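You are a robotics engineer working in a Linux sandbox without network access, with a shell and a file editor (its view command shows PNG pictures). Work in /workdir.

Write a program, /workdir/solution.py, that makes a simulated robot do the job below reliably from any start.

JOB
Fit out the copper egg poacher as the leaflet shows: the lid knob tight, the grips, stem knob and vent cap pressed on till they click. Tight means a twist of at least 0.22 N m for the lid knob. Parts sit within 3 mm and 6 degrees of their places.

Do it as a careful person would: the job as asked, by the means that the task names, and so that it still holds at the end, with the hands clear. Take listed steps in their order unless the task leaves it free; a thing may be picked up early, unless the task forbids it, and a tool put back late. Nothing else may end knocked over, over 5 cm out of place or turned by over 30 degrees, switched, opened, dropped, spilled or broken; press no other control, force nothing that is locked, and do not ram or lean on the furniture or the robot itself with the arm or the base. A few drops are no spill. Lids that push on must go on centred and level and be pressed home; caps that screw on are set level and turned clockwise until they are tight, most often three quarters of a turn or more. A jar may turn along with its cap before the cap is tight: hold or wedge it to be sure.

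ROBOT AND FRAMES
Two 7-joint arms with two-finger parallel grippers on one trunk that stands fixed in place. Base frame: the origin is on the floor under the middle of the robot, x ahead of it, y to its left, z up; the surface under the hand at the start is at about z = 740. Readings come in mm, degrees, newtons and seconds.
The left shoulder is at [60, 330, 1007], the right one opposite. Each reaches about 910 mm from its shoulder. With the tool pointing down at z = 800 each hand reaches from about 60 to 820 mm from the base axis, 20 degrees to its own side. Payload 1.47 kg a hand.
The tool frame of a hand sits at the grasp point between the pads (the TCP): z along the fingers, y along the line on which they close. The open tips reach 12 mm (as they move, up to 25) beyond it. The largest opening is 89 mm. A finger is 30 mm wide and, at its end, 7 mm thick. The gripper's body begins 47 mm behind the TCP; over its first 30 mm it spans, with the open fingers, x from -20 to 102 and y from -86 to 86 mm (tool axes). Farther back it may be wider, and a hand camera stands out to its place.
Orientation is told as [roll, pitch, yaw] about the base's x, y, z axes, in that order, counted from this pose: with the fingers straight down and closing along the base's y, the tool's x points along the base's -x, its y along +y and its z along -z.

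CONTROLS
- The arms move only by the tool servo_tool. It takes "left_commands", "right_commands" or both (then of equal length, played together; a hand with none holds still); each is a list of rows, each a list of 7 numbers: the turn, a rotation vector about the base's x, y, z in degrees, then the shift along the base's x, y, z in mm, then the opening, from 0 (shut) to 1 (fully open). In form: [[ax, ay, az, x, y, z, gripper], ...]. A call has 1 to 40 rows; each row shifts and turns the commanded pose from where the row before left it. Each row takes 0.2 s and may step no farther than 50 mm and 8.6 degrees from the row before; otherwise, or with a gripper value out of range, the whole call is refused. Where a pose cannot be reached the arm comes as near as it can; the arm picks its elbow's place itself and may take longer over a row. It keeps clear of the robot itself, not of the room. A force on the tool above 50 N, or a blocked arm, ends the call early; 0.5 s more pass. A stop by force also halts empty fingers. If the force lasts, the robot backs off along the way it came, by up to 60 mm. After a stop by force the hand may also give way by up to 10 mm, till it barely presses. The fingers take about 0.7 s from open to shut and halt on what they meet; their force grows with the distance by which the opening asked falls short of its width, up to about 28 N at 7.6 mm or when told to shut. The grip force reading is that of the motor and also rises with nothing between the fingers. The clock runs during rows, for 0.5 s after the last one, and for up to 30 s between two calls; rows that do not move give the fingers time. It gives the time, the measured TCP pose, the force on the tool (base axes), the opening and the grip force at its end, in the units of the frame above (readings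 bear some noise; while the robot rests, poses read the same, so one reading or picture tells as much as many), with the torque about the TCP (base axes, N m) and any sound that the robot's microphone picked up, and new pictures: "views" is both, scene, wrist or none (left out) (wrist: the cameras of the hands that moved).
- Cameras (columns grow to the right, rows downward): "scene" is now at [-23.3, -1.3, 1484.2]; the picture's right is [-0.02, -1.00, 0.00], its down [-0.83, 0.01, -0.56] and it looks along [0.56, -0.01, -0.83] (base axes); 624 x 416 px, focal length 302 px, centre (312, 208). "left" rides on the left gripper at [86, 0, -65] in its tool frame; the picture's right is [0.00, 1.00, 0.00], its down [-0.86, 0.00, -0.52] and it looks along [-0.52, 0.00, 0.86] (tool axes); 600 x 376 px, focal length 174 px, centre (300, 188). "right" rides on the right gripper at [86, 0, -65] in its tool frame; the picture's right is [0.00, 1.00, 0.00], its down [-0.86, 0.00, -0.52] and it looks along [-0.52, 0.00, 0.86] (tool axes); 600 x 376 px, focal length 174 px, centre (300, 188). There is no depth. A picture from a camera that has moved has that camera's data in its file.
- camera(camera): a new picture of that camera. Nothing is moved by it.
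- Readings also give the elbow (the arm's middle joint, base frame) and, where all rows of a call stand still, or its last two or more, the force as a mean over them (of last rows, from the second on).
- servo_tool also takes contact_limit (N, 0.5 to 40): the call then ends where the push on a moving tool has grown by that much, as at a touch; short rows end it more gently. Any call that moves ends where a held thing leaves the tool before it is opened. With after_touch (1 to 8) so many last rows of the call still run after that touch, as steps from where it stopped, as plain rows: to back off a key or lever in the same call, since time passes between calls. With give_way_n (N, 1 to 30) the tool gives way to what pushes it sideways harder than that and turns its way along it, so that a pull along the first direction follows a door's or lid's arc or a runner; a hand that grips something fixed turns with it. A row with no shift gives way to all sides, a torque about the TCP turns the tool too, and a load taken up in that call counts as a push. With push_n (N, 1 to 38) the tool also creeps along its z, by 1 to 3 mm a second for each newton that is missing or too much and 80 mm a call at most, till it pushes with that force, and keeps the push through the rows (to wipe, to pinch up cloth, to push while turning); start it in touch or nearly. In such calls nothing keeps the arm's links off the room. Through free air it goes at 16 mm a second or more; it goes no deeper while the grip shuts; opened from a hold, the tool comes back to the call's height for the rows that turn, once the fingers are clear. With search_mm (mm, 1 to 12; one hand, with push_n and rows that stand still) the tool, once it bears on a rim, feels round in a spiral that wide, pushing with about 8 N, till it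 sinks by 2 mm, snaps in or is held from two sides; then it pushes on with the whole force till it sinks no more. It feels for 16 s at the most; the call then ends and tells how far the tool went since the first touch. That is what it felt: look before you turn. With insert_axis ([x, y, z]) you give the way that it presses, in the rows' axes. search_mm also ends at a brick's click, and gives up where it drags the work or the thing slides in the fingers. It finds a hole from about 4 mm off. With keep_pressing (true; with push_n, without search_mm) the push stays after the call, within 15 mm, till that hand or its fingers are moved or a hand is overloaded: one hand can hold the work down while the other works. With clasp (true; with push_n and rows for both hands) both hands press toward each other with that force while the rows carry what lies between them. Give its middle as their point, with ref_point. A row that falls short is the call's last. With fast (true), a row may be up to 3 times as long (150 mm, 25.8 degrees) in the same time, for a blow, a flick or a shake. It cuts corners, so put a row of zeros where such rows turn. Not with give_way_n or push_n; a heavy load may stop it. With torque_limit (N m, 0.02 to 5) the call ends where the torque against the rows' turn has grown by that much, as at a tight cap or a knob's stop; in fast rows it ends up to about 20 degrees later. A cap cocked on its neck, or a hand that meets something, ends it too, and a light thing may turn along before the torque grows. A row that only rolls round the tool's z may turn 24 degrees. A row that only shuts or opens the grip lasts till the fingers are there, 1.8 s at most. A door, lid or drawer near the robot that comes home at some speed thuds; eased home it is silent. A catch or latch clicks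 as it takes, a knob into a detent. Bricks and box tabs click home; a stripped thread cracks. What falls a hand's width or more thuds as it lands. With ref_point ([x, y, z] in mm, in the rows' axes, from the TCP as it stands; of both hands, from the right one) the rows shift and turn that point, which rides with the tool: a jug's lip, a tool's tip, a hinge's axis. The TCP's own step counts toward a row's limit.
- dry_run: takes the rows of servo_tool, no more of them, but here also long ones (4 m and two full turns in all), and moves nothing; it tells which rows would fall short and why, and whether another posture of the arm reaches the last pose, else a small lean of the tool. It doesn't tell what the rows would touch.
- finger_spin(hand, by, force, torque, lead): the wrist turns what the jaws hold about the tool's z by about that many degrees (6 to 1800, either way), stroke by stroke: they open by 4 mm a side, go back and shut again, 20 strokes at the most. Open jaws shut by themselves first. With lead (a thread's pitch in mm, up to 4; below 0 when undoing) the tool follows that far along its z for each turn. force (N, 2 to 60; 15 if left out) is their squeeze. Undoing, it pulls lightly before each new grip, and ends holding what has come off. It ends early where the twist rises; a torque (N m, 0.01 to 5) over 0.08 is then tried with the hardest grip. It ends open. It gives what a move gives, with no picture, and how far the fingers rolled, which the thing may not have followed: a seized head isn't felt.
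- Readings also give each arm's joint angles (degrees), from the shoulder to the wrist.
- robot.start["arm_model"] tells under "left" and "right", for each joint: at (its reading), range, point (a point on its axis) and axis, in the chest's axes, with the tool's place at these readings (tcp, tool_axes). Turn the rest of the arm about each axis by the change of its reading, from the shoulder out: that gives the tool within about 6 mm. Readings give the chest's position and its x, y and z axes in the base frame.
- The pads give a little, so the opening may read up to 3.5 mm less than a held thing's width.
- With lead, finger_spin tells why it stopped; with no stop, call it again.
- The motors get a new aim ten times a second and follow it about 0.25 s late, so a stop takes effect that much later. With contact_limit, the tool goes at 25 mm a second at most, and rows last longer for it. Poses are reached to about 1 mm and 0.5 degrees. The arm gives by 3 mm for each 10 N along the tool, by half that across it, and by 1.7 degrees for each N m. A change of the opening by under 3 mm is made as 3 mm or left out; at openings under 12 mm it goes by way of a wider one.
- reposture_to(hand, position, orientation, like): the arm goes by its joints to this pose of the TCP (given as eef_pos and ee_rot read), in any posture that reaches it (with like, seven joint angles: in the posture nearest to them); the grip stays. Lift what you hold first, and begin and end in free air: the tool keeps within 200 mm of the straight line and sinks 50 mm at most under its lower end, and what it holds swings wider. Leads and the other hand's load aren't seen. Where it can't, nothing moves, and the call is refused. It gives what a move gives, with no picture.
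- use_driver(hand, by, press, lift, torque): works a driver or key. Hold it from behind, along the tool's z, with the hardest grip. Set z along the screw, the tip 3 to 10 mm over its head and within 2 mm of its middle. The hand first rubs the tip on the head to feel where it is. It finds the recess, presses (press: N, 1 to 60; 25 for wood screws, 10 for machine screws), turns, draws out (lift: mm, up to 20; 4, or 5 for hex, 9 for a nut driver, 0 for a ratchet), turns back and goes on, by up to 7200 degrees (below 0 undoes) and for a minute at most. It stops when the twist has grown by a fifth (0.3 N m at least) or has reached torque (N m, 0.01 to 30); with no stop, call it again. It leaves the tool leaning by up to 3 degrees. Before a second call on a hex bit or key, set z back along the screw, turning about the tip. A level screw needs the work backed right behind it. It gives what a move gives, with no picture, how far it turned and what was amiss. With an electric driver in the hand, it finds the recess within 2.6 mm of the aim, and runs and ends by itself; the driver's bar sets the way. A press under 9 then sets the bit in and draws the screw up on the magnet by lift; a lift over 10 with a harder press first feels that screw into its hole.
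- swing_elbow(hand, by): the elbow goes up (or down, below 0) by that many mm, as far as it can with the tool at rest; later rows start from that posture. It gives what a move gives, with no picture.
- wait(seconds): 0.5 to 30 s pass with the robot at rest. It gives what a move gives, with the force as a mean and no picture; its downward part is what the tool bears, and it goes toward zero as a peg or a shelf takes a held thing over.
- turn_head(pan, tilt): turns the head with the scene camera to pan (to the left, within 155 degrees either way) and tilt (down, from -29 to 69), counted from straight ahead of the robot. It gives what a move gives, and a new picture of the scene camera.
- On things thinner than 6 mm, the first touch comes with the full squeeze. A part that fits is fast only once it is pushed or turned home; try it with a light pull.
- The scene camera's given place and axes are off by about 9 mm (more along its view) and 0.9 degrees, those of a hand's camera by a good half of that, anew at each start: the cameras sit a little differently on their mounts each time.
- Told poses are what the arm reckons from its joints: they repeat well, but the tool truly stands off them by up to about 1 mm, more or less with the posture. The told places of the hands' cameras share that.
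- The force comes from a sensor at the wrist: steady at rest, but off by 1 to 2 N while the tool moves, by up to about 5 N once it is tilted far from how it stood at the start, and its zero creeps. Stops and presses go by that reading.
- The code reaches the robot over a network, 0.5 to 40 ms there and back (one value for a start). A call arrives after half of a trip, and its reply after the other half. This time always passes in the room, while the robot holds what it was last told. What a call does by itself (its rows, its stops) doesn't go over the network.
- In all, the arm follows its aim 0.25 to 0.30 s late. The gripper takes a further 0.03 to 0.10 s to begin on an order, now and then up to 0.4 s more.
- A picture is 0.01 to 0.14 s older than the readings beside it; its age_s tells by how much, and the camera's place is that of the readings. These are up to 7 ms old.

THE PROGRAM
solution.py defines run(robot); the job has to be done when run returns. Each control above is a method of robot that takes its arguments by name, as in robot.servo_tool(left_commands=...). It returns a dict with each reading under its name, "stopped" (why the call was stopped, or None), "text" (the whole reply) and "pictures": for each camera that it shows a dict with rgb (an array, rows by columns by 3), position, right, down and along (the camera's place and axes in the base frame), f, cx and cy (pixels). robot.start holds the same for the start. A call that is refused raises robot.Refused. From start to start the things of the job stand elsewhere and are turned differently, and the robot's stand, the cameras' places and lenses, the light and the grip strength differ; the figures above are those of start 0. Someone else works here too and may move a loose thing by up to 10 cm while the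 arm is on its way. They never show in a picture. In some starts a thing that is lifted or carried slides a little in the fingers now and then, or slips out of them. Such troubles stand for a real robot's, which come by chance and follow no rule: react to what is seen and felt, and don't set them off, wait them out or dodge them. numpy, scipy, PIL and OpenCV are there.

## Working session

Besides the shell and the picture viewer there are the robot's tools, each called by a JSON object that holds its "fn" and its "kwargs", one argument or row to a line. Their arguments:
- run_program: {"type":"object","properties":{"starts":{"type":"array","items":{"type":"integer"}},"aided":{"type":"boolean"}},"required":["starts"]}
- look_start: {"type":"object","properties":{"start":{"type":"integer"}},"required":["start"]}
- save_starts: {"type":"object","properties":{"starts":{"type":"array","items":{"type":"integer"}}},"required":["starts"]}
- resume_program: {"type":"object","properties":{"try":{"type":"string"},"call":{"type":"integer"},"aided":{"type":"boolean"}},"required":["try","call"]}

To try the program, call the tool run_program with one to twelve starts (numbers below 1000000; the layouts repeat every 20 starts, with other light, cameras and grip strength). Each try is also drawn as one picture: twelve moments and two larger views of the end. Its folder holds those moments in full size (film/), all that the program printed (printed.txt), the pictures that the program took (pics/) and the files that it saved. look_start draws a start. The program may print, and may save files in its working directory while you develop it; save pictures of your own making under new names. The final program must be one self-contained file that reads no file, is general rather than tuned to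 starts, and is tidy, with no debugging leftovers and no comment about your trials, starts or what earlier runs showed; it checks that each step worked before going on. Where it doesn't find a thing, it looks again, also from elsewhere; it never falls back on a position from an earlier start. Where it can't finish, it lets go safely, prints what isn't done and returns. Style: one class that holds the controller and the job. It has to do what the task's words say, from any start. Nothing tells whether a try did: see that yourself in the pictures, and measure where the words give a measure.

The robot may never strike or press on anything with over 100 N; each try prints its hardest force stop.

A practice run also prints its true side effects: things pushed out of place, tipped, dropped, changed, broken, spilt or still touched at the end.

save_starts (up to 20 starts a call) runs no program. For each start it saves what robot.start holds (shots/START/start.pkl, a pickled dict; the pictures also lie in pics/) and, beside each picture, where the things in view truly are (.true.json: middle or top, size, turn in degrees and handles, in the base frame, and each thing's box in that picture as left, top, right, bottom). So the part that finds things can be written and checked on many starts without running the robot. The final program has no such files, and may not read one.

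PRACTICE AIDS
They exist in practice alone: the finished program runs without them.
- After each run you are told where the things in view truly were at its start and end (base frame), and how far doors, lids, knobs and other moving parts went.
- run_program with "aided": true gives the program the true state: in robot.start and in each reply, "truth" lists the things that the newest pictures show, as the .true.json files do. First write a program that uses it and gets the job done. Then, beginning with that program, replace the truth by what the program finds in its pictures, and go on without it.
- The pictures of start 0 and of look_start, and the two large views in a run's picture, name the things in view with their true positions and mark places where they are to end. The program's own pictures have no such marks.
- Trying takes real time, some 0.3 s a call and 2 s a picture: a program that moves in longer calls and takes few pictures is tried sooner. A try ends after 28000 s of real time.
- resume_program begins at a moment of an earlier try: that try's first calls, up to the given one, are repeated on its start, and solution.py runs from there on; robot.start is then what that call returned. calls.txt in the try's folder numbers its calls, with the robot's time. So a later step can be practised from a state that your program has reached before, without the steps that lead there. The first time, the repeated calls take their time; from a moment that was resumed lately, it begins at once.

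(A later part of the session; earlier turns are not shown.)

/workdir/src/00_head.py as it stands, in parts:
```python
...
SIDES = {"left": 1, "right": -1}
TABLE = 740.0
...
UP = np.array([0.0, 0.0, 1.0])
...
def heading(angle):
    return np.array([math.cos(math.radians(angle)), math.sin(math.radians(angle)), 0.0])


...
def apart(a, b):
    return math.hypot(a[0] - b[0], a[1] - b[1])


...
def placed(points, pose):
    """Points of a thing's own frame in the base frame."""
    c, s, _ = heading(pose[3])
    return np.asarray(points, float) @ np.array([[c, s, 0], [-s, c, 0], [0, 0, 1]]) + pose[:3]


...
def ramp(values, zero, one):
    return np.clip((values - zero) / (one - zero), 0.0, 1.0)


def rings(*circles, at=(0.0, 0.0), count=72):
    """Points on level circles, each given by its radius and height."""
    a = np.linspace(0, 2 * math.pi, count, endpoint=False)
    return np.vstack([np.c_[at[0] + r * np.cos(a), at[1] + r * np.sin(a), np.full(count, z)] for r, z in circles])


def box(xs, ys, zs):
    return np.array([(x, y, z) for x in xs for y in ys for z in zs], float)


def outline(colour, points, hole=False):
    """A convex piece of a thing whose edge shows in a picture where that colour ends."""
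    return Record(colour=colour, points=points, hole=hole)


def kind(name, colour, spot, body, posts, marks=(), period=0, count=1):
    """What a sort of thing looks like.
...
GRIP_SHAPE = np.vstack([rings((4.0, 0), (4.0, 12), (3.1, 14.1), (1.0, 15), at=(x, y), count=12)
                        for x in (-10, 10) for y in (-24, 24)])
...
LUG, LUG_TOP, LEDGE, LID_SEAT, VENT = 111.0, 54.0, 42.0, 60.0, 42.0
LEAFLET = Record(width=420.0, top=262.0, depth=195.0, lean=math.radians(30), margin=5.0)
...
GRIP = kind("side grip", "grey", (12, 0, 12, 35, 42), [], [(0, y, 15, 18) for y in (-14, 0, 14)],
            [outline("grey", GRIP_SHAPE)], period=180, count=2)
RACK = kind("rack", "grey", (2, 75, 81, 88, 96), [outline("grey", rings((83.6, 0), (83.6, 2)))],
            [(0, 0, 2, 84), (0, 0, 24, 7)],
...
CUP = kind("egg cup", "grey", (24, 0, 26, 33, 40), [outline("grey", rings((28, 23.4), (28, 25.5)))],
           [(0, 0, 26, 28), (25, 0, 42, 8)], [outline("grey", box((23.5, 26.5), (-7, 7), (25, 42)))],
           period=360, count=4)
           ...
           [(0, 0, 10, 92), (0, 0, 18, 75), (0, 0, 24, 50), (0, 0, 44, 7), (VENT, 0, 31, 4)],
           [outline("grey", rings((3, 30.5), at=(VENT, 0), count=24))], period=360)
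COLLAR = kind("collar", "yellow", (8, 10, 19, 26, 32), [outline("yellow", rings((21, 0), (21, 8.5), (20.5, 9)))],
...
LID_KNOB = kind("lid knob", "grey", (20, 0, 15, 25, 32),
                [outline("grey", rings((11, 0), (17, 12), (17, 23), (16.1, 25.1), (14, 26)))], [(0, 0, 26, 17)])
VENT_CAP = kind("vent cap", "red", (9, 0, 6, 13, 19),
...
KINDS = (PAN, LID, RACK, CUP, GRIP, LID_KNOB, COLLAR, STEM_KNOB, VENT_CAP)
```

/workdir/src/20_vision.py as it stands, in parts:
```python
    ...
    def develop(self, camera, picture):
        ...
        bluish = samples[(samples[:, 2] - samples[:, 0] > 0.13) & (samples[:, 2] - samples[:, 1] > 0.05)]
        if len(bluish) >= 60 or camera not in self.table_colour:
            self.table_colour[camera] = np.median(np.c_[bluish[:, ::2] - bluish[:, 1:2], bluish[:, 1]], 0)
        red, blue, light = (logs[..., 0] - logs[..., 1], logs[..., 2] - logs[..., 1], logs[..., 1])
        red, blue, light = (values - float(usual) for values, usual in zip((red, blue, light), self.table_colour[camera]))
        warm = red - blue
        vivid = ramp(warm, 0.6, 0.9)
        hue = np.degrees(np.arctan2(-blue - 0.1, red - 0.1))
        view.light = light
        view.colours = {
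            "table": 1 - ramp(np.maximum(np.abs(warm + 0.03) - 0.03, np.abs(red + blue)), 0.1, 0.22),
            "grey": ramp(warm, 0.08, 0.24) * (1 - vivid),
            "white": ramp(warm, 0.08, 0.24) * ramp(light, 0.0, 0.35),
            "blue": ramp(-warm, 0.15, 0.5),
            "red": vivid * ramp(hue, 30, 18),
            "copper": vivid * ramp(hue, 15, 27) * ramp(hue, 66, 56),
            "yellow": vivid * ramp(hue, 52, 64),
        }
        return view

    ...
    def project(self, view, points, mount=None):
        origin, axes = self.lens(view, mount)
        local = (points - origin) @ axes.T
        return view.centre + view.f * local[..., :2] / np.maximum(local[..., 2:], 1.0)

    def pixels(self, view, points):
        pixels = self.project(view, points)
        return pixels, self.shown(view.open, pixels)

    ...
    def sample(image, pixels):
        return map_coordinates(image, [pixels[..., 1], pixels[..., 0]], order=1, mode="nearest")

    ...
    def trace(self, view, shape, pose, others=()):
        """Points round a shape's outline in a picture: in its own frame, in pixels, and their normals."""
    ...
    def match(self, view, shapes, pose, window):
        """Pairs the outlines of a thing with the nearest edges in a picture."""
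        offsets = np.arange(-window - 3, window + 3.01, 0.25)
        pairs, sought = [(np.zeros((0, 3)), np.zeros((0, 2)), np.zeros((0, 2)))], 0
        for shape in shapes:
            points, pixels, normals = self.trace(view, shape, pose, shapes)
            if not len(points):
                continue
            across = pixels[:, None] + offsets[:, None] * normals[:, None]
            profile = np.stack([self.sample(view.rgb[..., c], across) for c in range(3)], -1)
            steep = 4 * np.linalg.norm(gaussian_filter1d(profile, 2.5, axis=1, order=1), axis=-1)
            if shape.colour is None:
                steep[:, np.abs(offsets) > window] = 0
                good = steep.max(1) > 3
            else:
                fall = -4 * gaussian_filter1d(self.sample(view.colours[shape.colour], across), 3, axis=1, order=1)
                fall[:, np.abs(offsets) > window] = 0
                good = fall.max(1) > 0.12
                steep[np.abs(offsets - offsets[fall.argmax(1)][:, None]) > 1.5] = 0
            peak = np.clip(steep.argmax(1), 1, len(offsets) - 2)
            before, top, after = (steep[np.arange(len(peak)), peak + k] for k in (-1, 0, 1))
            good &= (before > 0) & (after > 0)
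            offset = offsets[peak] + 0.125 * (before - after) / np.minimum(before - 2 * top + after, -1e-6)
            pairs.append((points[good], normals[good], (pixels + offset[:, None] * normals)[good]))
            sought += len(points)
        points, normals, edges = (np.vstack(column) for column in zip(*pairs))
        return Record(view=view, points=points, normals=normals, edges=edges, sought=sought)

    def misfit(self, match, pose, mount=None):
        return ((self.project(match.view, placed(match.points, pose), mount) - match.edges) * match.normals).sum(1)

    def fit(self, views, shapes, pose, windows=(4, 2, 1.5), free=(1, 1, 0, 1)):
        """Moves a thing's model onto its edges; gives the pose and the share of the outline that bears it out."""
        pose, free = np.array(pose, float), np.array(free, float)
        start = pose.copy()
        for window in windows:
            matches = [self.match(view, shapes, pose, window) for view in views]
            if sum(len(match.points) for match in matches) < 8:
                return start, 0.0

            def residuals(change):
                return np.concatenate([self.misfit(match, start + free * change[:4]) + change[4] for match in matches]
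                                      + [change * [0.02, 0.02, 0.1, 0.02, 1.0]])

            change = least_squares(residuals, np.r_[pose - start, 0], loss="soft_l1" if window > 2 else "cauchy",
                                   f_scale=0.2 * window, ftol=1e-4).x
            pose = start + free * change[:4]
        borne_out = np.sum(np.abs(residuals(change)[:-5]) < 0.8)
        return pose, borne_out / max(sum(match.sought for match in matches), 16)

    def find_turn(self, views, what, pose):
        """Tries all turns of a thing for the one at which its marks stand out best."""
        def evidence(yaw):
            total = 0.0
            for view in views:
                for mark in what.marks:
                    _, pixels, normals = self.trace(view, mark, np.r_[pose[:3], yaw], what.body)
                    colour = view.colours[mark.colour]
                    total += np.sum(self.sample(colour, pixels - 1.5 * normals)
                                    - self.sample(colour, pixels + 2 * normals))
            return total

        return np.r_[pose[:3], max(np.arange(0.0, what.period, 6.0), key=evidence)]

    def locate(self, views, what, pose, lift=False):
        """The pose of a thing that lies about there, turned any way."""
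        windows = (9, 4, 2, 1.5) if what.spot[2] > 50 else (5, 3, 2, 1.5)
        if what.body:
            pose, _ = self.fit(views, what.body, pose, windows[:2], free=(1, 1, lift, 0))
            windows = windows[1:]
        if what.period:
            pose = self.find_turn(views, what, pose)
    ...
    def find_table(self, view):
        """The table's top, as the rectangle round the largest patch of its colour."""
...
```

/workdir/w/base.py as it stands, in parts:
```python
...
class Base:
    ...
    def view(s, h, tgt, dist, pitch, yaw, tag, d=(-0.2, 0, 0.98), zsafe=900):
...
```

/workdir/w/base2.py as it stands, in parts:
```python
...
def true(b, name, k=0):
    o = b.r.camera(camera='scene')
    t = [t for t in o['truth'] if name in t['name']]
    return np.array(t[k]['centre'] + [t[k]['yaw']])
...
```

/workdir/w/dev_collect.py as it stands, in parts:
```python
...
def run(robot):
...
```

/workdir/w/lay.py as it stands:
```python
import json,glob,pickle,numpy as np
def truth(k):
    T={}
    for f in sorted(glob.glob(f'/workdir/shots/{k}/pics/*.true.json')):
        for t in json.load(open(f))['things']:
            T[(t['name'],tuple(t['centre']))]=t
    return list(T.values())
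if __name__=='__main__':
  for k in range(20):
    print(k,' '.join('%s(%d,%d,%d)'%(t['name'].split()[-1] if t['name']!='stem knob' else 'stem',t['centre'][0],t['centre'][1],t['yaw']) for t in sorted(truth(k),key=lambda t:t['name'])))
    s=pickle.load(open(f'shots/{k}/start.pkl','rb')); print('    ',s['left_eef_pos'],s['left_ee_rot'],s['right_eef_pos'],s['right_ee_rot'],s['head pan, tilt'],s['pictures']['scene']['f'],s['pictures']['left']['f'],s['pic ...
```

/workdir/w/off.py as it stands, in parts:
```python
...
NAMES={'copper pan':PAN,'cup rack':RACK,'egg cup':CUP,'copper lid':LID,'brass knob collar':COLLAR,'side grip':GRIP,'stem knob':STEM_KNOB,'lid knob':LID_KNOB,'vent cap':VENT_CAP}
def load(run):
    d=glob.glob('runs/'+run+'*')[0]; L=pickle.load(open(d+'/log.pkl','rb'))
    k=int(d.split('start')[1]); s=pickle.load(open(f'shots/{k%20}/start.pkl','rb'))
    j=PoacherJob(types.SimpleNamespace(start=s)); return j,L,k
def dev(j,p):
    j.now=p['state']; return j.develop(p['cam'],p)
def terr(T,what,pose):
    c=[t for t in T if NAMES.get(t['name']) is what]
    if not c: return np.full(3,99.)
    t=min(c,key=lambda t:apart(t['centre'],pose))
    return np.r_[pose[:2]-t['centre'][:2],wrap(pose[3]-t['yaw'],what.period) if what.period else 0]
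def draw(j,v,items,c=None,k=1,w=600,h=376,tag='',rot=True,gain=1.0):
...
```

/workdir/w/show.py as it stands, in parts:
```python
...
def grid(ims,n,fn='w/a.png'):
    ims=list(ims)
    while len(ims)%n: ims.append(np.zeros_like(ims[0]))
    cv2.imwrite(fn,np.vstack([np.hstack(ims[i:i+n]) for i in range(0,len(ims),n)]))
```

View /workdir/start0/pics/000_scene.png

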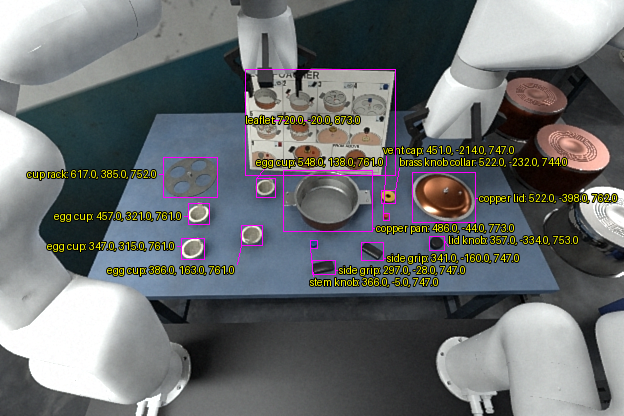

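```bash
cd /workdir; cat w/show.py; cat w/t.py; python3 w/lay.py | grep -v '^    '
```

```text
import pickle,cv2,numpy as np,sys
def load(run): return pickle.load(open(f'runs/{run}/log.pkl','rb'))
def proj(p,X):
    d=np.asarray(X,float)-np.array(p['position']); z=d@np.array(p['along'])
    return np.stack([p['cx']+p['f']*(d@np.array(p['right']))/z, p['cy']+p['f']*(d@np.array(p['down']))/z],-1)
def crop(p,c,w,h,k,rot=True,gain=1.0):
    M=np.array([[k,0,w/2-k*c[0]],[0,k,h/2-k*c[1]]],float)
    im=cv2.warpAffine(p['rgb'][...,::-1].copy(),M,(w,h),flags=cv2.INTER_CUBIC)
    im=np.clip(im*gain,0,255).astype(np.uint8)
    if rot: im=cv2.rotate(im,cv2.ROTATE_180)
    cv2.putText(im,str(p.get('tag','')),(3,14),0,0.5,(0,255,255),1)
    return im
def grid(ims,n,fn='w/a.png'):
    ims=list(ims)
    while len(ims)%n: ims.append(np.zeros_like(ims[0]))
    cv2.imwrite(fn,np.vstack([np.hstack(ims[i:i+n]) for i in range(0,len(ims),n)]))
exec(open('w/off.py').read())
ims=[]
for r in ('016_start9','018_start112','018_start102'):
    j,L,k=load(r); T=truth(k%20); v=dev(j,L[0]); j.find_table(v); n=0
    for p in L[1:]:
        v=dev(j,p)
        for t in T:
            what=NAMES.get(t['name'])
            if what in (GRIP,LID_KNOB) and apart(t['centre'],v.origin)<190 and j.pixels(v,np.array([t['centre']]))[1][0] and n<6:
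                pose,sc=j.locate([v],what,np.array([*t['centre'][:2],TABLE,0]),True); n+=1
                a=draw(j,v,[(what.body+what.marks,pose)],pose+[0,0,10,0],6,260,220,'%s %.2f'%(what.name,sc),gain=1.5)
                g=Record(**v.__dict__); g.rgb=np.dstack([v.colours['grey']]*3)*255
                m=j.match(v,what.body+what.marks,pose,2); c=j.project(v,pose[:3]+[0,0,10])
                b=draw(j,g,[],pose+[0,0,10,0],6,260,220,rot=False)
                for q in (m.edges-c)*6+[130,110]: cv2.circle(b,tuple(int(x) for x in q),1,(0,0,255),-1)
                ims.append(np.vstack([a,cv2.rotate(b,cv2.ROTATE_180)]))
grid(ims,6)
0 collar(522,-232,-102) lid(522,-398,-100) pan(486,-44,-90) rack(617,385,114) cup(386,163,164) cup(457,321,-9) cup(347,315,-47) cup(548,138,-40) leaflet(720,-20,-94) knob(357,-334,-94) grip(297,-28,-169) grip(341,-160,143) stem(366,-5,-38) cap(451,-214,8)
1 collar(378,-245,5) lid(551,-304,-94) pan(565,-20,-90) rack(637,255,-73) cup(397,173,-19) cup(405,290,7) cup(560,487,110) cup(489,159,77) knob(402,-367,-140) grip(392,42,-43) grip(707,47,-148) stem(587,386,-85) cap(402,-105,154)
2 collar(305,-155,-53) lid(484,-169,-91) pan(464,161,-172) rack(443,402,-43) cup(273,352,-7) cup(243,596,-11) cup(487,574,124) cup(259,434,177) leaflet(744,179,-96) knob(289,-266,-157) grip(255,171,115) grip(318,-33,73) stem(319,549,62) cap(217,-203,-28)
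3 collar(316,-270,96) lid(495,-298,50) pan(475,31,-169) rack(531,399,78) cup(490,555,-37) cup(309,297,13) cup(291,403,97) cup(384,212,23) knob(298,-349,-95) grip(295,84,-28) grip(285,-12,-173) stem(376,324,152) cap(588,-141,58)
4 collar(289,-150,-89) lid(468,-185,157) pan(438,90,-83) rack(504,347,78) cup(260,481,-19) cup(250,394,-7) cup(305,578,100) cup(354,333,104) leaflet(727,92,-88) knob(317,-377,93) grip(252,257,-164) grip(272,154,165) stem(321,263,117) cap(224,-232,39)
5 collar(240,-260,78) lid(397,-391,-4) pan(415,-70,-90) rack(498,192,22) cup(256,-44,-72) cup(503,381,89) cup(290,401,76) cup(297,189,-18) knob(241,-443,115) grip(574,-58,-97) grip(571,-195,43) stem(333,258,-3) cap(339,-267,177)
6 collar(290,-225,-129) lid(505,-270,-10) pan(487,40,84) rack(665,324,-178) cup(422,279,-145) cup(403,374,-65) cup(315,306,-1) cup(319,173,120) leaflet(744,-67,-90) knob(339,-319,54) grip(331,51,151) grip(285,-112,-60) stem(334,463,-106) cap(284,-442,107)
7 collar(398,-453,112) lid(597,-362,91) pan(517,-90,-90) rack(720,253,-94) cup(398,162,-11) cup(356,9,86) cup(499,444,128) cup(678,-38,5) knob(330,-291,174) grip(538,179,-49) grip(505,94,-120) stem(606,102,-43) cap(345,-381,-166)
8 collar(249,20,-74) lid(525,-339,73) pan(410,-32,-90) rack(510,211,-85) cup(330,258,-53) cup(441,438,-145) cup(313,355,-81) cup(260,148,39) leaflet(734,14,-95) knob(341,-355,-125) grip(555,7,94) grip(240,-49,-99) stem(221,287,-139) cap(277,-205,-174)
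9 collar(476,-153,2) lid(715,-225,70) pan(720,99,178) rack(710,318,-79) cup(501,421,89) cup(524,275,87) cup(501,516,-22) cup(519,155,56) knob(550,-424,-51) grip(522,73,85) grip(509,-98,98) stem(740,460,-4) cap(565,-349,-27)
10 collar(464,-136,179) lid(530,-343,-44) pan(401,31,-92) rack(509,451,82) cup(243,115,155) cup(341,368,140) cup(557,283,-78) cup(322,238,-79) leaflet(742,26,-92) knob(236,-216,-174) grip(243,342,64) grip(336,-414,-16) stem(552,134,-172) cap(211,-323,-19)
11 collar(363,-264,13) lid(586,-415,75) pan(406,-80,-92) rack(478,219,-98) cup(249,-116,82) cup(282,205,12) cup(308,359,111) cup(322,110,64) leaflet(701,18,-90) knob(258,-187,-83) grip(263,16,-78) grip(553,-195,1) stem(213,290,-175) cap(395,-383,84)
12 collar(405,-459,154) lid(524,-301,-78) pan(465,30,-90) rack(588,306,-97) cup(390,545,141) cup(419,232,8) cup(308,423,-58) cup(606,87,-60) knob(300,-51,177) grip(324,12,97) grip(280,-190,153) stem(394,395,56) cap(340,-190,166)
13 collar(467,-199,-91) lid(576,-376,-89) pan(565,-20,-90) rack(723,330,164) cup(398,159,-12) cup(519,339,-1) cup(423,420,15) cup(560,178,46) knob(436,-33,-78) grip(369,-38,-174) grip(403,32,68) stem(459,229,-137) cap(545,-183,-148)
14 collar(495,-83,-50) lid(670,-203,37) pan(639,96,-94) rack(700,374,-73) cup(446,328,-12) cup(542,449,-22) cup(559,620,-46) cup(534,307,61) knob(494,-163,66) grip(417,112,-174) grip(496,157,-3) stem(445,220,-51) cap(585,-378,5)
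15 collar(286,-172,-93) lid(452,-362,-107) pan(415,-20,-90) rack(563,240,119) cup(241,207,102) cup(371,426,112) cup(265,21,-85) cup(369,319,-141) leaflet(684,-101,-90) knob(263,-284,93) grip(545,29,-171) grip(274,113,92) stem(461,469,139) cap(212,-232,-78)
16 collar(255,42,-119) lid(473,-199,34) pan(440,103,177) rack(597,336,-61) cup(362,376,-65) cup(256,484,-141) cup(426,628,0) cup(418,267,19) leaflet(744,-24,-91) knob(223,-273,-54) grip(270,179,-26) grip(255,-45,35) stem(526,520,81) cap(280,-184,-17)
17 collar(385,-199,84) lid(568,-258,-70) pan(515,30,-90) rack(621,296,-74) cup(353,174,-16) cup(403,347,148) cup(595,485,-154) cup(463,243,51) knob(351,-326,-142) grip(372,48,-135) grip(345,-53,-168) stem(475,550,166) cap(308,-210,-12)
18 collar(312,-157,-168) lid(533,-329,-41) pan(421,23,-90) rack(518,298,-175) cup(312,461,160) cup(291,350,29) cup(518,480,103) cup(368,238,48) leaflet(744,84,-96) knob(285,-279,94) grip(273,142,161) grip(284,32,14) stem(237,255,-97) cap(339,-330,72)
19 collar(242,-106,47) lid(433,-282,144) pan(415,80,-90) rack(601,448,74) cup(248,276,-32) cup(370,586,-31) cup(554,261,-51) cup(340,279,85) leaflet(724,22,-91) knob(448,-104,-126) grip(564,20,137) grip(537,-101,155) stem(424,298,-76) cap(315,-96,165)
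```

```bash
cd /workdir; python3 - <<'E'
import re
s=open('src/20_vision.py').read()
s=s.replace('''        view.light = light
        view.colours = {
            "table": 1 - ramp(np.maximum(np.abs(warm + 0.03) - 0.03, np.abs(red + blue)), 0.1, 0.22),
            "grey": ramp(warm, 0.08, 0.24) * (1 - vivid),
''','''        grey = ramp(warm, 0.08, 0.24) * (1 - vivid)
        view.light = light
        view.colours = {
            "table": 1 - ramp(np.maximum(np.abs(warm + 0.03) - 0.03, np.abs(red + blue)), 0.1, 0.22),
            "grey": grey,
            "black": np.maximum(grey, 0.6 * ramp(light, -0.05, -0.45)),
            "steel": 1 - vivid,
''')
s=s.replace("offsets[fall.argmax(1)][:, None]) > 1.5] = 0","offsets[fall.argmax(1)][:, None]) > 2] = 0")
open('src/20_vision.py','w').write(s)
s=open('src/00_head.py').read()
s=s.replace('[outline("grey", GRIP_SHAPE)]','[outline("black", GRIP_SHAPE)]')
s=s.replace('[outline("grey", rings((11, 0), (17, 12)','[outline("black", rings((11, 0), (17, 12)')
s=s.replace('[outline("grey", rings((3, 30.5), at=(VENT, 0), count=24))]','[outline("steel", rings((3, 30.5), at=(VENT, 0), count=24))]')
s=s.replace('(2, 75, 81, 88, 96)','(2, 0, 80, 88, 98)')
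open('src/00_head.py','w').write(s)
E
cat > w/t.py <<'E'
exec(open('w/off.py').read())
ims=[]
for r in ('016_start9','018_start112','018_start102'):
    j,L,k=load(r); T=truth(k%20); v=dev(j,L[0]); j.find_table(v); n=0
    for p in L[1:]:
        v=dev(j,p)
        for t in T:
            what=NAMES.get(t['name'])
            if what in (GRIP,LID_KNOB) and apart(t['centre'],v.origin)<190 and j.pixels(v,np.array([t['centre']]))[1][0] and n<6:
                pose,sc=j.locate([v],what,np.array([*t['centre'][:2],TABLE,0]),True); n+=1
                a=draw(j,v,[(what.body+what.marks,pose)],pose+[0,0,10,0],6,260,220,'%s %.2f'%(what.name,sc),gain=1.5,rot=False)
                m=j.match(v,what.body+what.marks,pose,2); c=j.project(v,pose[:3]+[0,0,10])
                for q in (m.edges-c)*6+[130,110]: cv2.circle(a,tuple(int(x) for x in q),1,(0,0,255),-1)
                ims.append(a)
grid(ims,6)
E
python3 w/t.py && echo ok
```

```text
ok
```

View /workdir/w/a.png

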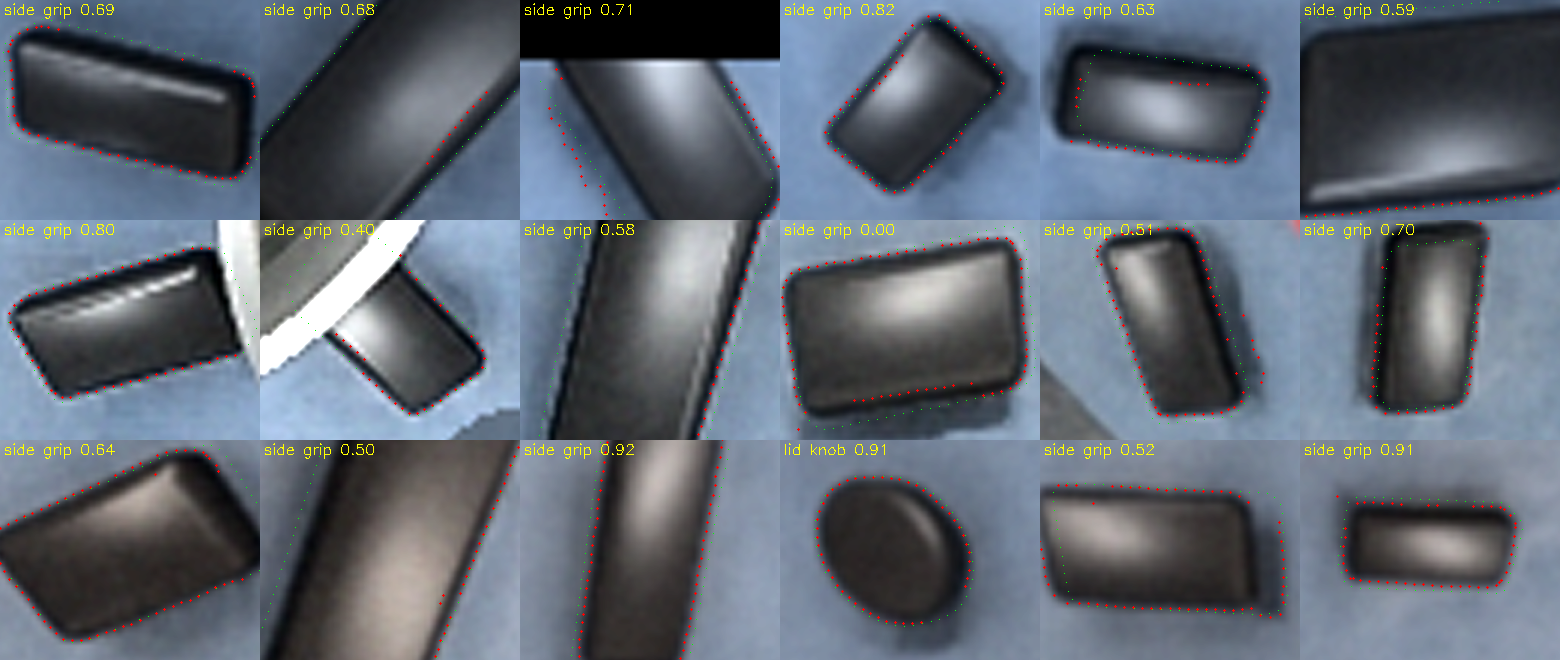

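```bash
cd /workdir; python3 - <<'E'
s=open('src/20_vision.py').read()
s=s.replace('np.maximum(grey, 0.6 * ramp(light, -0.05, -0.45))','np.maximum(0.5 * grey, ramp(light, -0.4, -1.1))')
s=s.replace('''            steep = 4 * np.linalg.norm(gaussian_filter1d(profile, 2.5, axis=1, order=1), axis=-1)
''','''            slope = 4 * gaussian_filter1d(profile, 2.5, axis=1, order=1)
            steep = np.maximum(slope.sum(-1), 0) if shape.colour == "black" else np.linalg.norm(slope, axis=-1)
''')
open('src/20_vision.py','w').write(s)
E
python3 w/t.py && echo ok
```

```text
ok
```

View /workdir/w/a.png

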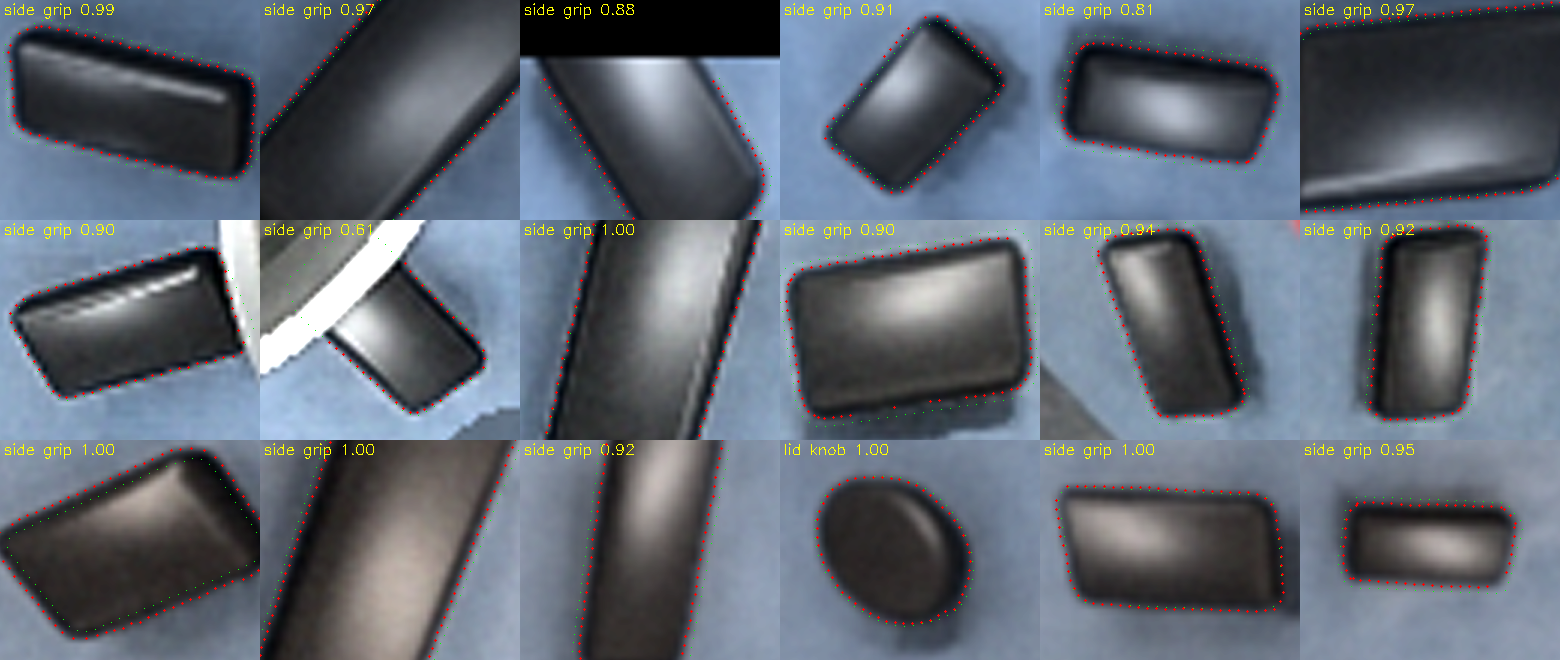

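```bash
cd /workdir; python3 - <<'E'
import pickle,numpy as np
s=pickle.load(open('shots/4/start.pkl','rb'))
print(s['arm_model']['left']['range'], s['arm_model']['right']['range']); print([k for k in s])
E
grep -h -i "heard" runs/01[123]_start4/printed.txt | head -5 | cut -c1-400; cat runs/013_start4/calls.txt | tail -5 | cut -c1-300; ls runs/013_start4; cat w/p.sh; python3 -c "
import json;d=json.load(open('/workdir/shots/4/pics/000_scene.true.json'));print(d.keys());print(d['things'][:3])"
```

```text
[[-175.0, 175.0], [-116.0, 118.0], [-175.0, 175.0], [-3.0, 181.0], [-175.0, 175.0], [-95.0, 178.0], [-175.0, 175.0]] [[-175.0, 175.0], [-116.0, 118.0], [-175.0, 175.0], [-3.0, 181.0], [-175.0, 175.0], [-95.0, 178.0], [-175.0, 175.0]]
['stopped', 'text', 't', 'left_eef_pos', 'left_ee_rot', 'left_wrist_force', 'left_torque', 'left_grip_width', 'left_grasp_force', 'left_joint angles', 'left_elbow', 'right_eef_pos', 'right_ee_rot', 'right_wrist_force', 'right_torque', 'right_grip_width', 'right_grasp_force', 'right_joint angles', 'right_elbow', 'chest position', 'chest axes', 'head pan, tilt', 'pictures', 'arm_model']
push17 32.5 [424.4, 199.8, 817.9] [0.0, 0.0, -82.8] F [-5.0, 3.4, 12.6] T [-0.02, 0.03, -0.1] w 56.2 28.1 ['heard: snap']
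push12 78.0 [437.6, 90.0, 825.0] [-0.3, 0.0, 97.0] F [-2.5, 1.5, 11.8] T [0.08, 0.08, 0.0] w 19.5 28.4 ['heard: snap']
224 271.9 s camera
225 273.5 s servo_tool
226 273.5 s camera
227 275.1 s servo_tool
228 275.1 s camera
calls.txt
film
film.png
log.pkl
pics
printed.txt
solution.py
#!/bin/bash
d=$(ls -d runs/*_start* | tail -1); [ -n "$1" ] && d=$(ls -d runs/$1* | tail -1)
sed -E 's/"(left|right) joints allow[^"]*",? ?//g; s/\[\]$//' $d/printed.txt
dict_keys(['time_s', 'things'])
[{'name': 'copper pan', 'centre': [438.0, 90.0, 773.0], 'size': [246.0, 181.0, 66.0], 'yaw': -83.0, 'tilt': 0, 'foot_top_z': [740.0, 806.0], 'box': [275, 152, 359, 211]}, {'name': 'cup rack', 'centre': [504.0, 347.0, 752.0], 'size': [167.0, 167.0, 24.0], 'yaw': 78.0, 'tilt': 0, 'foot_top_z': [740.0, 764.0], 'box': [219, 141, 269, 182]}, {'name': 'egg cup', 'centre': [260.0, 481.0, 761.0], 'size': [56.0, 56.0, 42.0], 'yaw': -19.0, 'tilt': 0, 'foot_top_z': [740.0, 782.0], 'box': [163, 205, 183, 224]}]
```

```bash
cd /workdir; python3 - <<'E'
s=open('src/20_vision.py').read()
a=s.index('    def fit(self'); 
s=s[:a]+'''    def fit(self, views, shapes, pose, windows=(4, 2, 1.5), free=(1, 1, 0, 1)):
        """Moves a thing's model onto its edges; gives the pose and the share of the outline that bears it out."""
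        pose, free = np.array(pose, float), np.array(free, float)
        start = pose.copy()
        for window in windows:
            matches = [self.match(view, shapes, pose, window) for view in views]
            if sum(len(match.points) for match in matches) < 8:
                return start, 0.0

            def residuals(change):
                misfits = [self.misfit(match, start + free * change[:4]) for match in matches]
                return np.r_[np.concatenate(misfits) + 0.5 * math.tanh(change[4]), change * [0.02, 0.02, 0.1, 0.02, 0.5]]

            change = least_squares(residuals, np.r_[pose - start, 0], loss="soft_l1" if window > 2 else "cauchy",
                                   f_scale=0.2 * window, ftol=1e-4).x
            pose = start + free * change[:4]
        borne_out = np.sum(np.abs(residuals(change)[:-5]) < 0.8)
        return pose, borne_out / max(sum(match.sought for match in matches), 16)

    def find_turn(self, views, what, pose):
        """Tries all turns of a thing for the one at which its marks stand out best."""
        def evidence(yaw):
            total = 0.0
            for view in views:
                for mark in what.marks:
                    _, pixels, normals = self.trace(view, mark, np.r_[pose[:3], yaw], what.body)
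                    colour = view.colours[mark.colour]
                    total += np.sum(self.sample(colour, pixels - 1.5 * normals)
                                    - self.sample(colour, pixels + 2 * normals))
            return total

        return np.r_[pose[:3], max(np.arange(0.0, what.period, 6.0), key=evidence)]

    def locate(self, views, what, pose, lift=False):
        """The pose of a thing that lies about there, turned any way."""
        windows = (9, 4, 2, 1.5) if what.spot[2] > 50 else (5, 3, 2, 1.5)
        if what.body:
            pose, _ = self.fit(views, what.body, pose, windows[:2], free=(1, 1, lift, 0))
            windows = windows[1:]
        if what.period:
            pose = self.find_turn(views, what, pose)
        return self.fit(views, what.body + what.marks, pose, windows, (1, 1, lift, what.period > 0))

'''
open('src/20_vision.py','w').write(s)
E
cat > src/30_survey.py <<'E'
    # ----------------------------------------------------------------- detection

    def on_table(self, points, inset=0.0):
        offset = points[..., :2] - self.table.centre
        return np.all(np.abs(offset @ self.table.axes.T) < self.table.half - inset, -1)

    @staticmethod
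    def overlap(thing, place):
        posts = placed(thing.kind.posts[:, :3], thing.pose)
        return bool(np.any(np.hypot(*(posts[:, :2] - place[:2]).T) < thing.kind.posts[:, 3] + 4))

    def spots(self, view, what, level):
        """Places where a patch of a thing's colour and size stands alone against the table."""
        height, *radii = what.spot
        cell = radii[-1] / 7
        reach = np.abs(self.table.axes.T) @ self.table.half + radii[-1]
        low, high = self.table.centre - reach, self.table.centre + reach
        if view.camera in SIDES:
            span = 1.3 * (view.origin[2] - TABLE) + 60
            low, high = np.maximum(low, view.origin[:2] - span), np.minimum(high, view.origin[:2] + span)
        columns, rows = (np.arange(a, max(b, a + 20 * cell), cell) for a, b in zip(low, high))
        origin, axes = self.lens(view)
        lens = np.array([[view.f, 0, view.centre[0]], [0, view.f, view.centre[1]], [0, 0, 1]])
        plane = np.c_[[cell, 0, 0], [0, cell, 0], np.r_[low, level + height] - origin]
        plan = cv2.warpPerspective(view.colours[what.colour] * view.open, lens @ axes @ plane,
                                   (len(columns), len(rows)), flags=cv2.INTER_LINEAR | cv2.WARP_INVERSE_MAP)
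        distance = cell * np.hypot(*np.mgrid[-7:8, -7:8])
        inner, outer = ((distance >= a) & (distance <= b) for a, b in (radii[:2], radii[2:]))
        score = cv2.GaussianBlur(cv2.filter2D(plan, -1, inner / inner.sum() - outer / outer.sum()), (0, 0), 0.7)
        peaks = np.argwhere((score > 0.3) & (score == cv2.dilate(score, np.ones((7, 7), np.uint8))))
        found = []
        for row, column in sorted(peaks.tolist(), key=lambda peak: -score[peak[0], peak[1]]):
            place = np.array([columns[column], rows[row], level, 0.0])
            pixels, seen = self.pixels(view, placed(rings((radii[2], height), (radii[3], height), count=24), place))
            if (self.on_table(place, 5) and seen.mean() > 0.55 and (place[:3] - origin) @ axes[2] > 0
                    and self.sample(view.colours["table"], pixels[seen]).mean() > 0.35):
                found.append(place)
        return found[:what.count + 5]

    def detect(self, view, kinds=KINDS, known=(), level=TABLE):
        """Sightings of the things that a picture shows, other than the known ones."""
        found = []
        for what in kinds:
            for spot in self.spots(view, what, level):
                if any(self.overlap(other, spot) for other in (*known, *(f for f in found if f.score > 0.75))):
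                    continue
                inside = self.project(view, placed(rings((what.spot[2] * 0.8, what.spot[0]), count=24), spot))
                darker, lighter = np.percentile(self.sample(view.light, inside), [25, 75])
                if what.colour == "black" and darker > -0.35 or what is CUP and lighter < -0.5:
                    continue
                pose, score = self.locate([view], what, spot, lift=True)
                if score > 0.45 and apart(pose, spot) < what.spot[2] + 8 and abs(pose[2] - level) < 30:
                    eye, middle = self.lens(view)[0], pose[:3] + what.spot[0] * UP
                    ray = (middle - eye) / (middle - eye)[2]
                    found.append(Record(kind=what, score=score, view=view, apparent=pose,
                                        pose=pose + np.r_[ray * (level - pose[2]), 0]))
        return self.sift(sorted(found, key=lambda seen: -seen.score - seen.kind.spot[2] / 400))

    def sift(self, candidates, known=()):
        """Leaves out each thing that would share its room with a known or an earlier one."""
        kept = []
        for thing in candidates:
            if not any(self.overlap(other, thing.pose) or self.overlap(thing, other.pose) for other in (*known, *kept)):
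                kept.append(thing)
        return kept

    def gather(self, sightings, known=()):
        """Makes things of the sightings that agree, the best attested first."""
        things = []
        for seen in sorted(sightings, key=lambda seen: -seen.score):
            same = [thing for thing in things if thing.kind is seen.kind and apart(thing.pose, seen.pose) < 36]
            if not same:
                same = [Record(kind=seen.kind, pose=seen.pose.copy(), base=None, sightings=[])]
                things += same
            thing = min(same, key=lambda thing: apart(thing.pose, seen.pose))
            thing.sightings.append(seen)
            thing.pose[:2] = np.mean([seen.pose[:2] for seen in thing.sightings], 0)
        things.sort(key=lambda thing: -sum((seen.score - 0.4) ** 2 for seen in thing.sightings))
        return self.sift(things, known)

    def find_table(self, view):
        """The table's top, as the rectangle round the largest patch of its colour."""
        patch = cv2.morphologyEx(((view.colours["table"] > 0.5) & (view.light > -0.6)).astype(np.uint8),
                                 cv2.MORPH_OPEN, np.ones((7, 7), np.uint8))
        contour = max(cv2.findContours(patch, cv2.RETR_EXTERNAL, cv2.CHAIN_APPROX_SIMPLE)[0], key=cv2.contourArea)
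        origin, axes = self.lens(view)
        rays = np.c_[(contour[:, 0] - view.centre) / view.f, np.ones(len(contour))] @ axes
        corners = origin + rays * (TABLE - origin[2]) / np.minimum(rays[:, 2:], -0.1)
        centre, size, angle = cv2.minAreaRect(corners[:, :2].astype(np.float32))
        self.table = Record(centre=np.array(centre), half=np.array(size) / 2,
                            axes=np.array([heading(angle)[:2], heading(angle + 90)[:2]]))

    def find_leaflet(self, view):
        """The middle of the leaflet's foot, and the way that it leans."""
        back = LEAFLET.top * math.tan(LEAFLET.lean)
        half = LEAFLET.width / 2
        sheet = np.array([(0, -half, 0), (0, half, 0), (back, half, LEAFLET.top), (back, -half, LEAFLET.top)])
        shares = np.linspace(0, 1, 10, endpoint=False)[:, None, None]
        border = (sheet + shares * (np.roll(sheet, -1, 0) - sheet)).reshape(-1, 3) - sheet.mean(0)
        white = cv2.GaussianBlur(view.colours["white"], (0, 0), 2)
        feet = box(range(350, 1150, 14), range(-500, 500, 16), [TABLE])
        feet = feet[self.on_table(feet)]
        tries = []
        for yaw in range(-40, 41, 5):
            inner, outer = (self.project(view, feet[:, None] + placed(sheet.mean(0) + scale * border, [0, 0, 0, yaw]))
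                            for scale in (0.92, 1.1))
            score = (self.sample(white, inner) - self.sample(white, outer)).mean(1)
            tries.append((score.max(), yaw, score.argmax()))
        score, yaw, foot = max(tries)
        if score > 0.3:
            self.leaflet, _ = self.fit([view], [outline("white", sheet)], np.r_[feet[foot], yaw], (6, 4, 2))

    def calibrate(self, camera, things, things_move):
        """Finds how a camera sits on its mount, from the things that its pictures show."""
        starts = np.array([thing.pose for thing in things])
        free = np.array([1, 1, 0, 1]) * things_move
        matches = [(k, self.match(seen.view, thing.kind.body or thing.kind.marks, seen.apparent, 1.5), seen.apparent[3])
                   for k, thing in enumerate(things) for seen in thing.sightings]
        starts[:, 3] = 0
        values = np.r_[self.mounts[camera], np.zeros(starts.size)]

        def poses(values):
            return starts + free * values[6:].reshape(-1, 4)

        def residuals(values):
            at = poses(values)
            return np.concatenate([self.misfit(match, at[k] + [0, 0, 0, yaw], values[:6]) for k, match, yaw in matches]
                                  + [values[:6] * ([0.05] * 3 + [0.5] * 3), values[6:] * 0.01])

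        for loss, scale in (("soft_l1", 1.0), ("cauchy", 0.4), ("cauchy", 0.3)):
            values = least_squares(residuals, values, loss=loss, f_scale=scale, ftol=1e-4).x
            self.mounts[camera] = values[:6]
            matches = [(k, self.match(match.view, things[k].kind.body or things[k].kind.marks,
                                      poses(values)[k] + [0, 0, 0, yaw], 2), yaw) for k, match, yaw in matches]
        return np.median(np.abs(residuals(values)))
E
cat > w/t.py <<'E'
exec(open('w/off.py').read())
import copy
out={}
for r in sorted(glob.glob('runs/01[68]_*')):
    r=r[5:]; j,L,k=load(r); T=truth(k%20); t0=time.time()
    sc=dev(j,L[0]); j.find_table(sc)
    print('==',r)
    for h in SIDES:
        P=[p for p in L if p['cam']==h]
        V=[dev(j,p) for p in P]
        S=[s for v in V for s in j.detect(v)]
        th=j.gather(S); good=[t for t in th if sum(s.score>0.7 for s in t.sightings)>=2]
        for t in good: t.sightings=[s for s in t.sightings if s.score>0.7]
        t1=time.time(); res=j.calibrate(h,good,True)
        print(h,j.mounts[h],'res %.2f'%res,len(good),'%.1f %.1f'%(t1-t0,time.time()-t1)); t0=time.time()
        V=[dev(j,p) for p in P]
        S=[s for v in V for s in j.detect(v)]
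        th=j.gather(S); o=[]
        for t in th:
            pose,s=j.locate([q.view for q in t.sightings],t.kind,t.pose)
            e=terr(T,t.kind,pose); o.append('%s%s n%d %.2f (%.1f %.1f %.0f)'%('' if np.hypot(*e[:2])<6 else '!!',t.kind.name.split()[-1],len(t.sightings),s,*e))
        print('   ',' | '.join(o))
    out[r]=j.mounts
pickle.dump(out,open('w/mounts.pkl','wb'))
E
timeout 570 python3 w/t.py 2>&1 | head -32
```

```text
(no output)
```

```bash
cd /workdir; export OMP_NUM_THREADS=1 OPENBLAS_NUM_THREADS=1; sed -i "s#for r in sorted(glob.glob('runs/01\[68\]_\*')):#for r in sorted(glob.glob('runs/01[68]_*'))[int(sys.argv[1]):int(sys.argv[2])]:#" w/t.py; timeout 200 python3 -u w/t.py 0 1 > w/o1.txt 2>&1 & cd /workdir; OMP_NUM_THREADS=1 OPENBLAS_NUM_THREADS=1 timeout 200 python3 -u w/t.py 1 2 > w/o2.txt 2>&1; wait; cat w/o1.txt w/o2.txt
```

```text
== 016_start0
left [-1.79  3.47  8.38  0.29  0.19  0.04] res 0.22 8 16.6 6.5
    cup n6 0.86 (1.6 0.5 3) | cup n5 0.91 (1.1 -0.0 -0) | cup n5 0.89 (0.4 -0.3 -0) | cup n4 0.88 (1.0 -0.5 -149) | cap n3 0.91 (1.4 1.3 0) | rack n3 0.85 (1.1 0.5 -0) | knob n4 0.60 (1.6 0.4 0) | pan n4 0.68 (1.1 0.5 0) | grip n2 0.63 (0.7 0.2 0) | !!knob n1 1.00 (3.9 5.9 0) | collar n2 0.68 (1.1 1.3 0) | grip n2 0.73 (1.0 -0.4 -0) | lid n1 0.78 (2.0 0.3 81)
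right [ 0.79 -1.37 -4.62  0.09 -0.19 -0.16] res 0.37 6 38.7 6.0
    collar n6 0.78 (0.2 -1.2 0) | knob n5 0.78 (1.0 0.0 0) | cap n5 0.79 (0.5 -1.4 0) | lid n6 0.78 (0.6 0.1 -1) | grip n4 0.58 (0.8 -1.3 1) | cup n2 0.92 (1.4 -1.5 -7) | grip n2 0.42 (1.3 -3.7 1) | pan n3 0.75 (0.6 -0.6 0) | cup n3 0.57 (1.9 -0.5 5) | knob n2 0.37 (2.4 -1.1 0) | !!cup n1 0.46 (-46.2 -779.2 72) | !!grip n1 0.47 (45.2 -471.0 -54) | !!grip n1 0.31 (212.7 -471.4 -54)
== 016_start9
left [ 1.82  1.88  0.88 -0.86 -0.43  0.2 ] res 0.22 8 13.8 10.1
    rack n5 0.99 (-0.7 -0.9 0) | cup n6 0.96 (-0.4 -1.3 -3) | cup n6 0.85 (-0.0 -0.4 -1) | cup n5 0.85 (-0.2 -0.7 -2) | cup n3 0.84 (0.2 -1.7 78) | knob n5 0.53 (0.1 -1.3 0) | grip n2 0.79 (0.9 -1.5 -0) | pan n3 0.85 (-0.4 -0.5 -0) | lid n1 0.76 (-0.9 0.6 2) | collar n1 0.70 (1.3 1.7 0) | !!cup n1 0.57 (105.4 -86.0 -108)
right [-5.32  2.93 -4.93  0.18 -0.11 -0.41] res 0.25 7 35.5 5.7
    collar n5 0.81 (0.2 -0.1 0) | lid n5 0.95 (0.4 0.1 0) | grip n4 0.47 (0.5 1.3 -1) | knob n3 0.94 (1.4 0.6 0) | cap n3 1.00 (0.9 -0.2 0) | cup n4 0.79 (0.2 0.1 -1) | grip n4 0.68 (0.1 -0.2 -0) | cup n2 0.65 (0.1 1.5 -0) | rack n1 0.66 (0.6 1.0 1) | pan n2 0.43 (-0.9 1.5 0) | !!grip n1 0.48 (122.9 -434.1 -7)
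```

```bash
cd /workdir; export OMP_NUM_THREADS=1 OPENBLAS_NUM_THREADS=1; cat > w/t2.py <<'E'
exec(open('w/off.py').read())
import cProfile,pstats
j,L,k=load('016_start9'); sc=dev(j,L[0]); j.find_table(sc)
def f():
    for p in L[1:8]: j.detect(dev(j,p))
cProfile.run('f()','w/prof'); pstats.Stats('w/prof').sort_stats('cumtime').print_stats(22)
print({t['name']:t['size'] for t in truth(4)})
E
python3 w/t2.py | cut -c1-400 | tail -30
```

```text
   Ordered by: cumulative time
   List reduced from 392 to 22 due to restriction <22>

   ncalls  tottime  percall  cumtime  percall filename:lineno(function)
        1    0.000    0.000   14.777   14.777 {built-in method builtins.exec}
        1    0.000    0.000   14.777   14.777 <string>:1(<module>)
        1    0.004    0.004   14.777   14.777 /workdir/w/t2.py:4(f)
        7    0.006    0.001   14.616    2.088 <string>:542(detect)
      104    0.002    0.000   13.627    0.131 <string>:493(locate)
      189    0.016    0.000    9.916    0.052 <string>:460(fit)
    29567    0.392    0.000    3.756    0.000 <string>:469(residuals)
     5273    0.737    0.000    3.722    0.001 <string>:407(trace)
    20049    0.016    0.000    3.715    0.000 {built-in method builtins.max}
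       84    0.000    0.000    3.710    0.044 <string>:479(find_turn)
     3465    0.087    0.000    3.699    0.001 <string>:481(evidence)


{'copper pan': [246.0, 181.0, 66.0], 'cup rack': [167.0, 167.0, 24.0], 'egg cup': [56.0, 56.0, 42.0], 'copper lid': [183.0, 183.0, 44.0], 'brass knob collar': [42.0, 42.0, 9.0], 'side grip': [28.0, 56.0, 15.0], 'stem knob': [20.0, 20.0, 14.0], 'lid knob': [34.0, 34.0, 26.0], 'vent cap': [15.0, 15.0, 14.0], 'leaflet': [420.0, 193.0, 265.0]}
```

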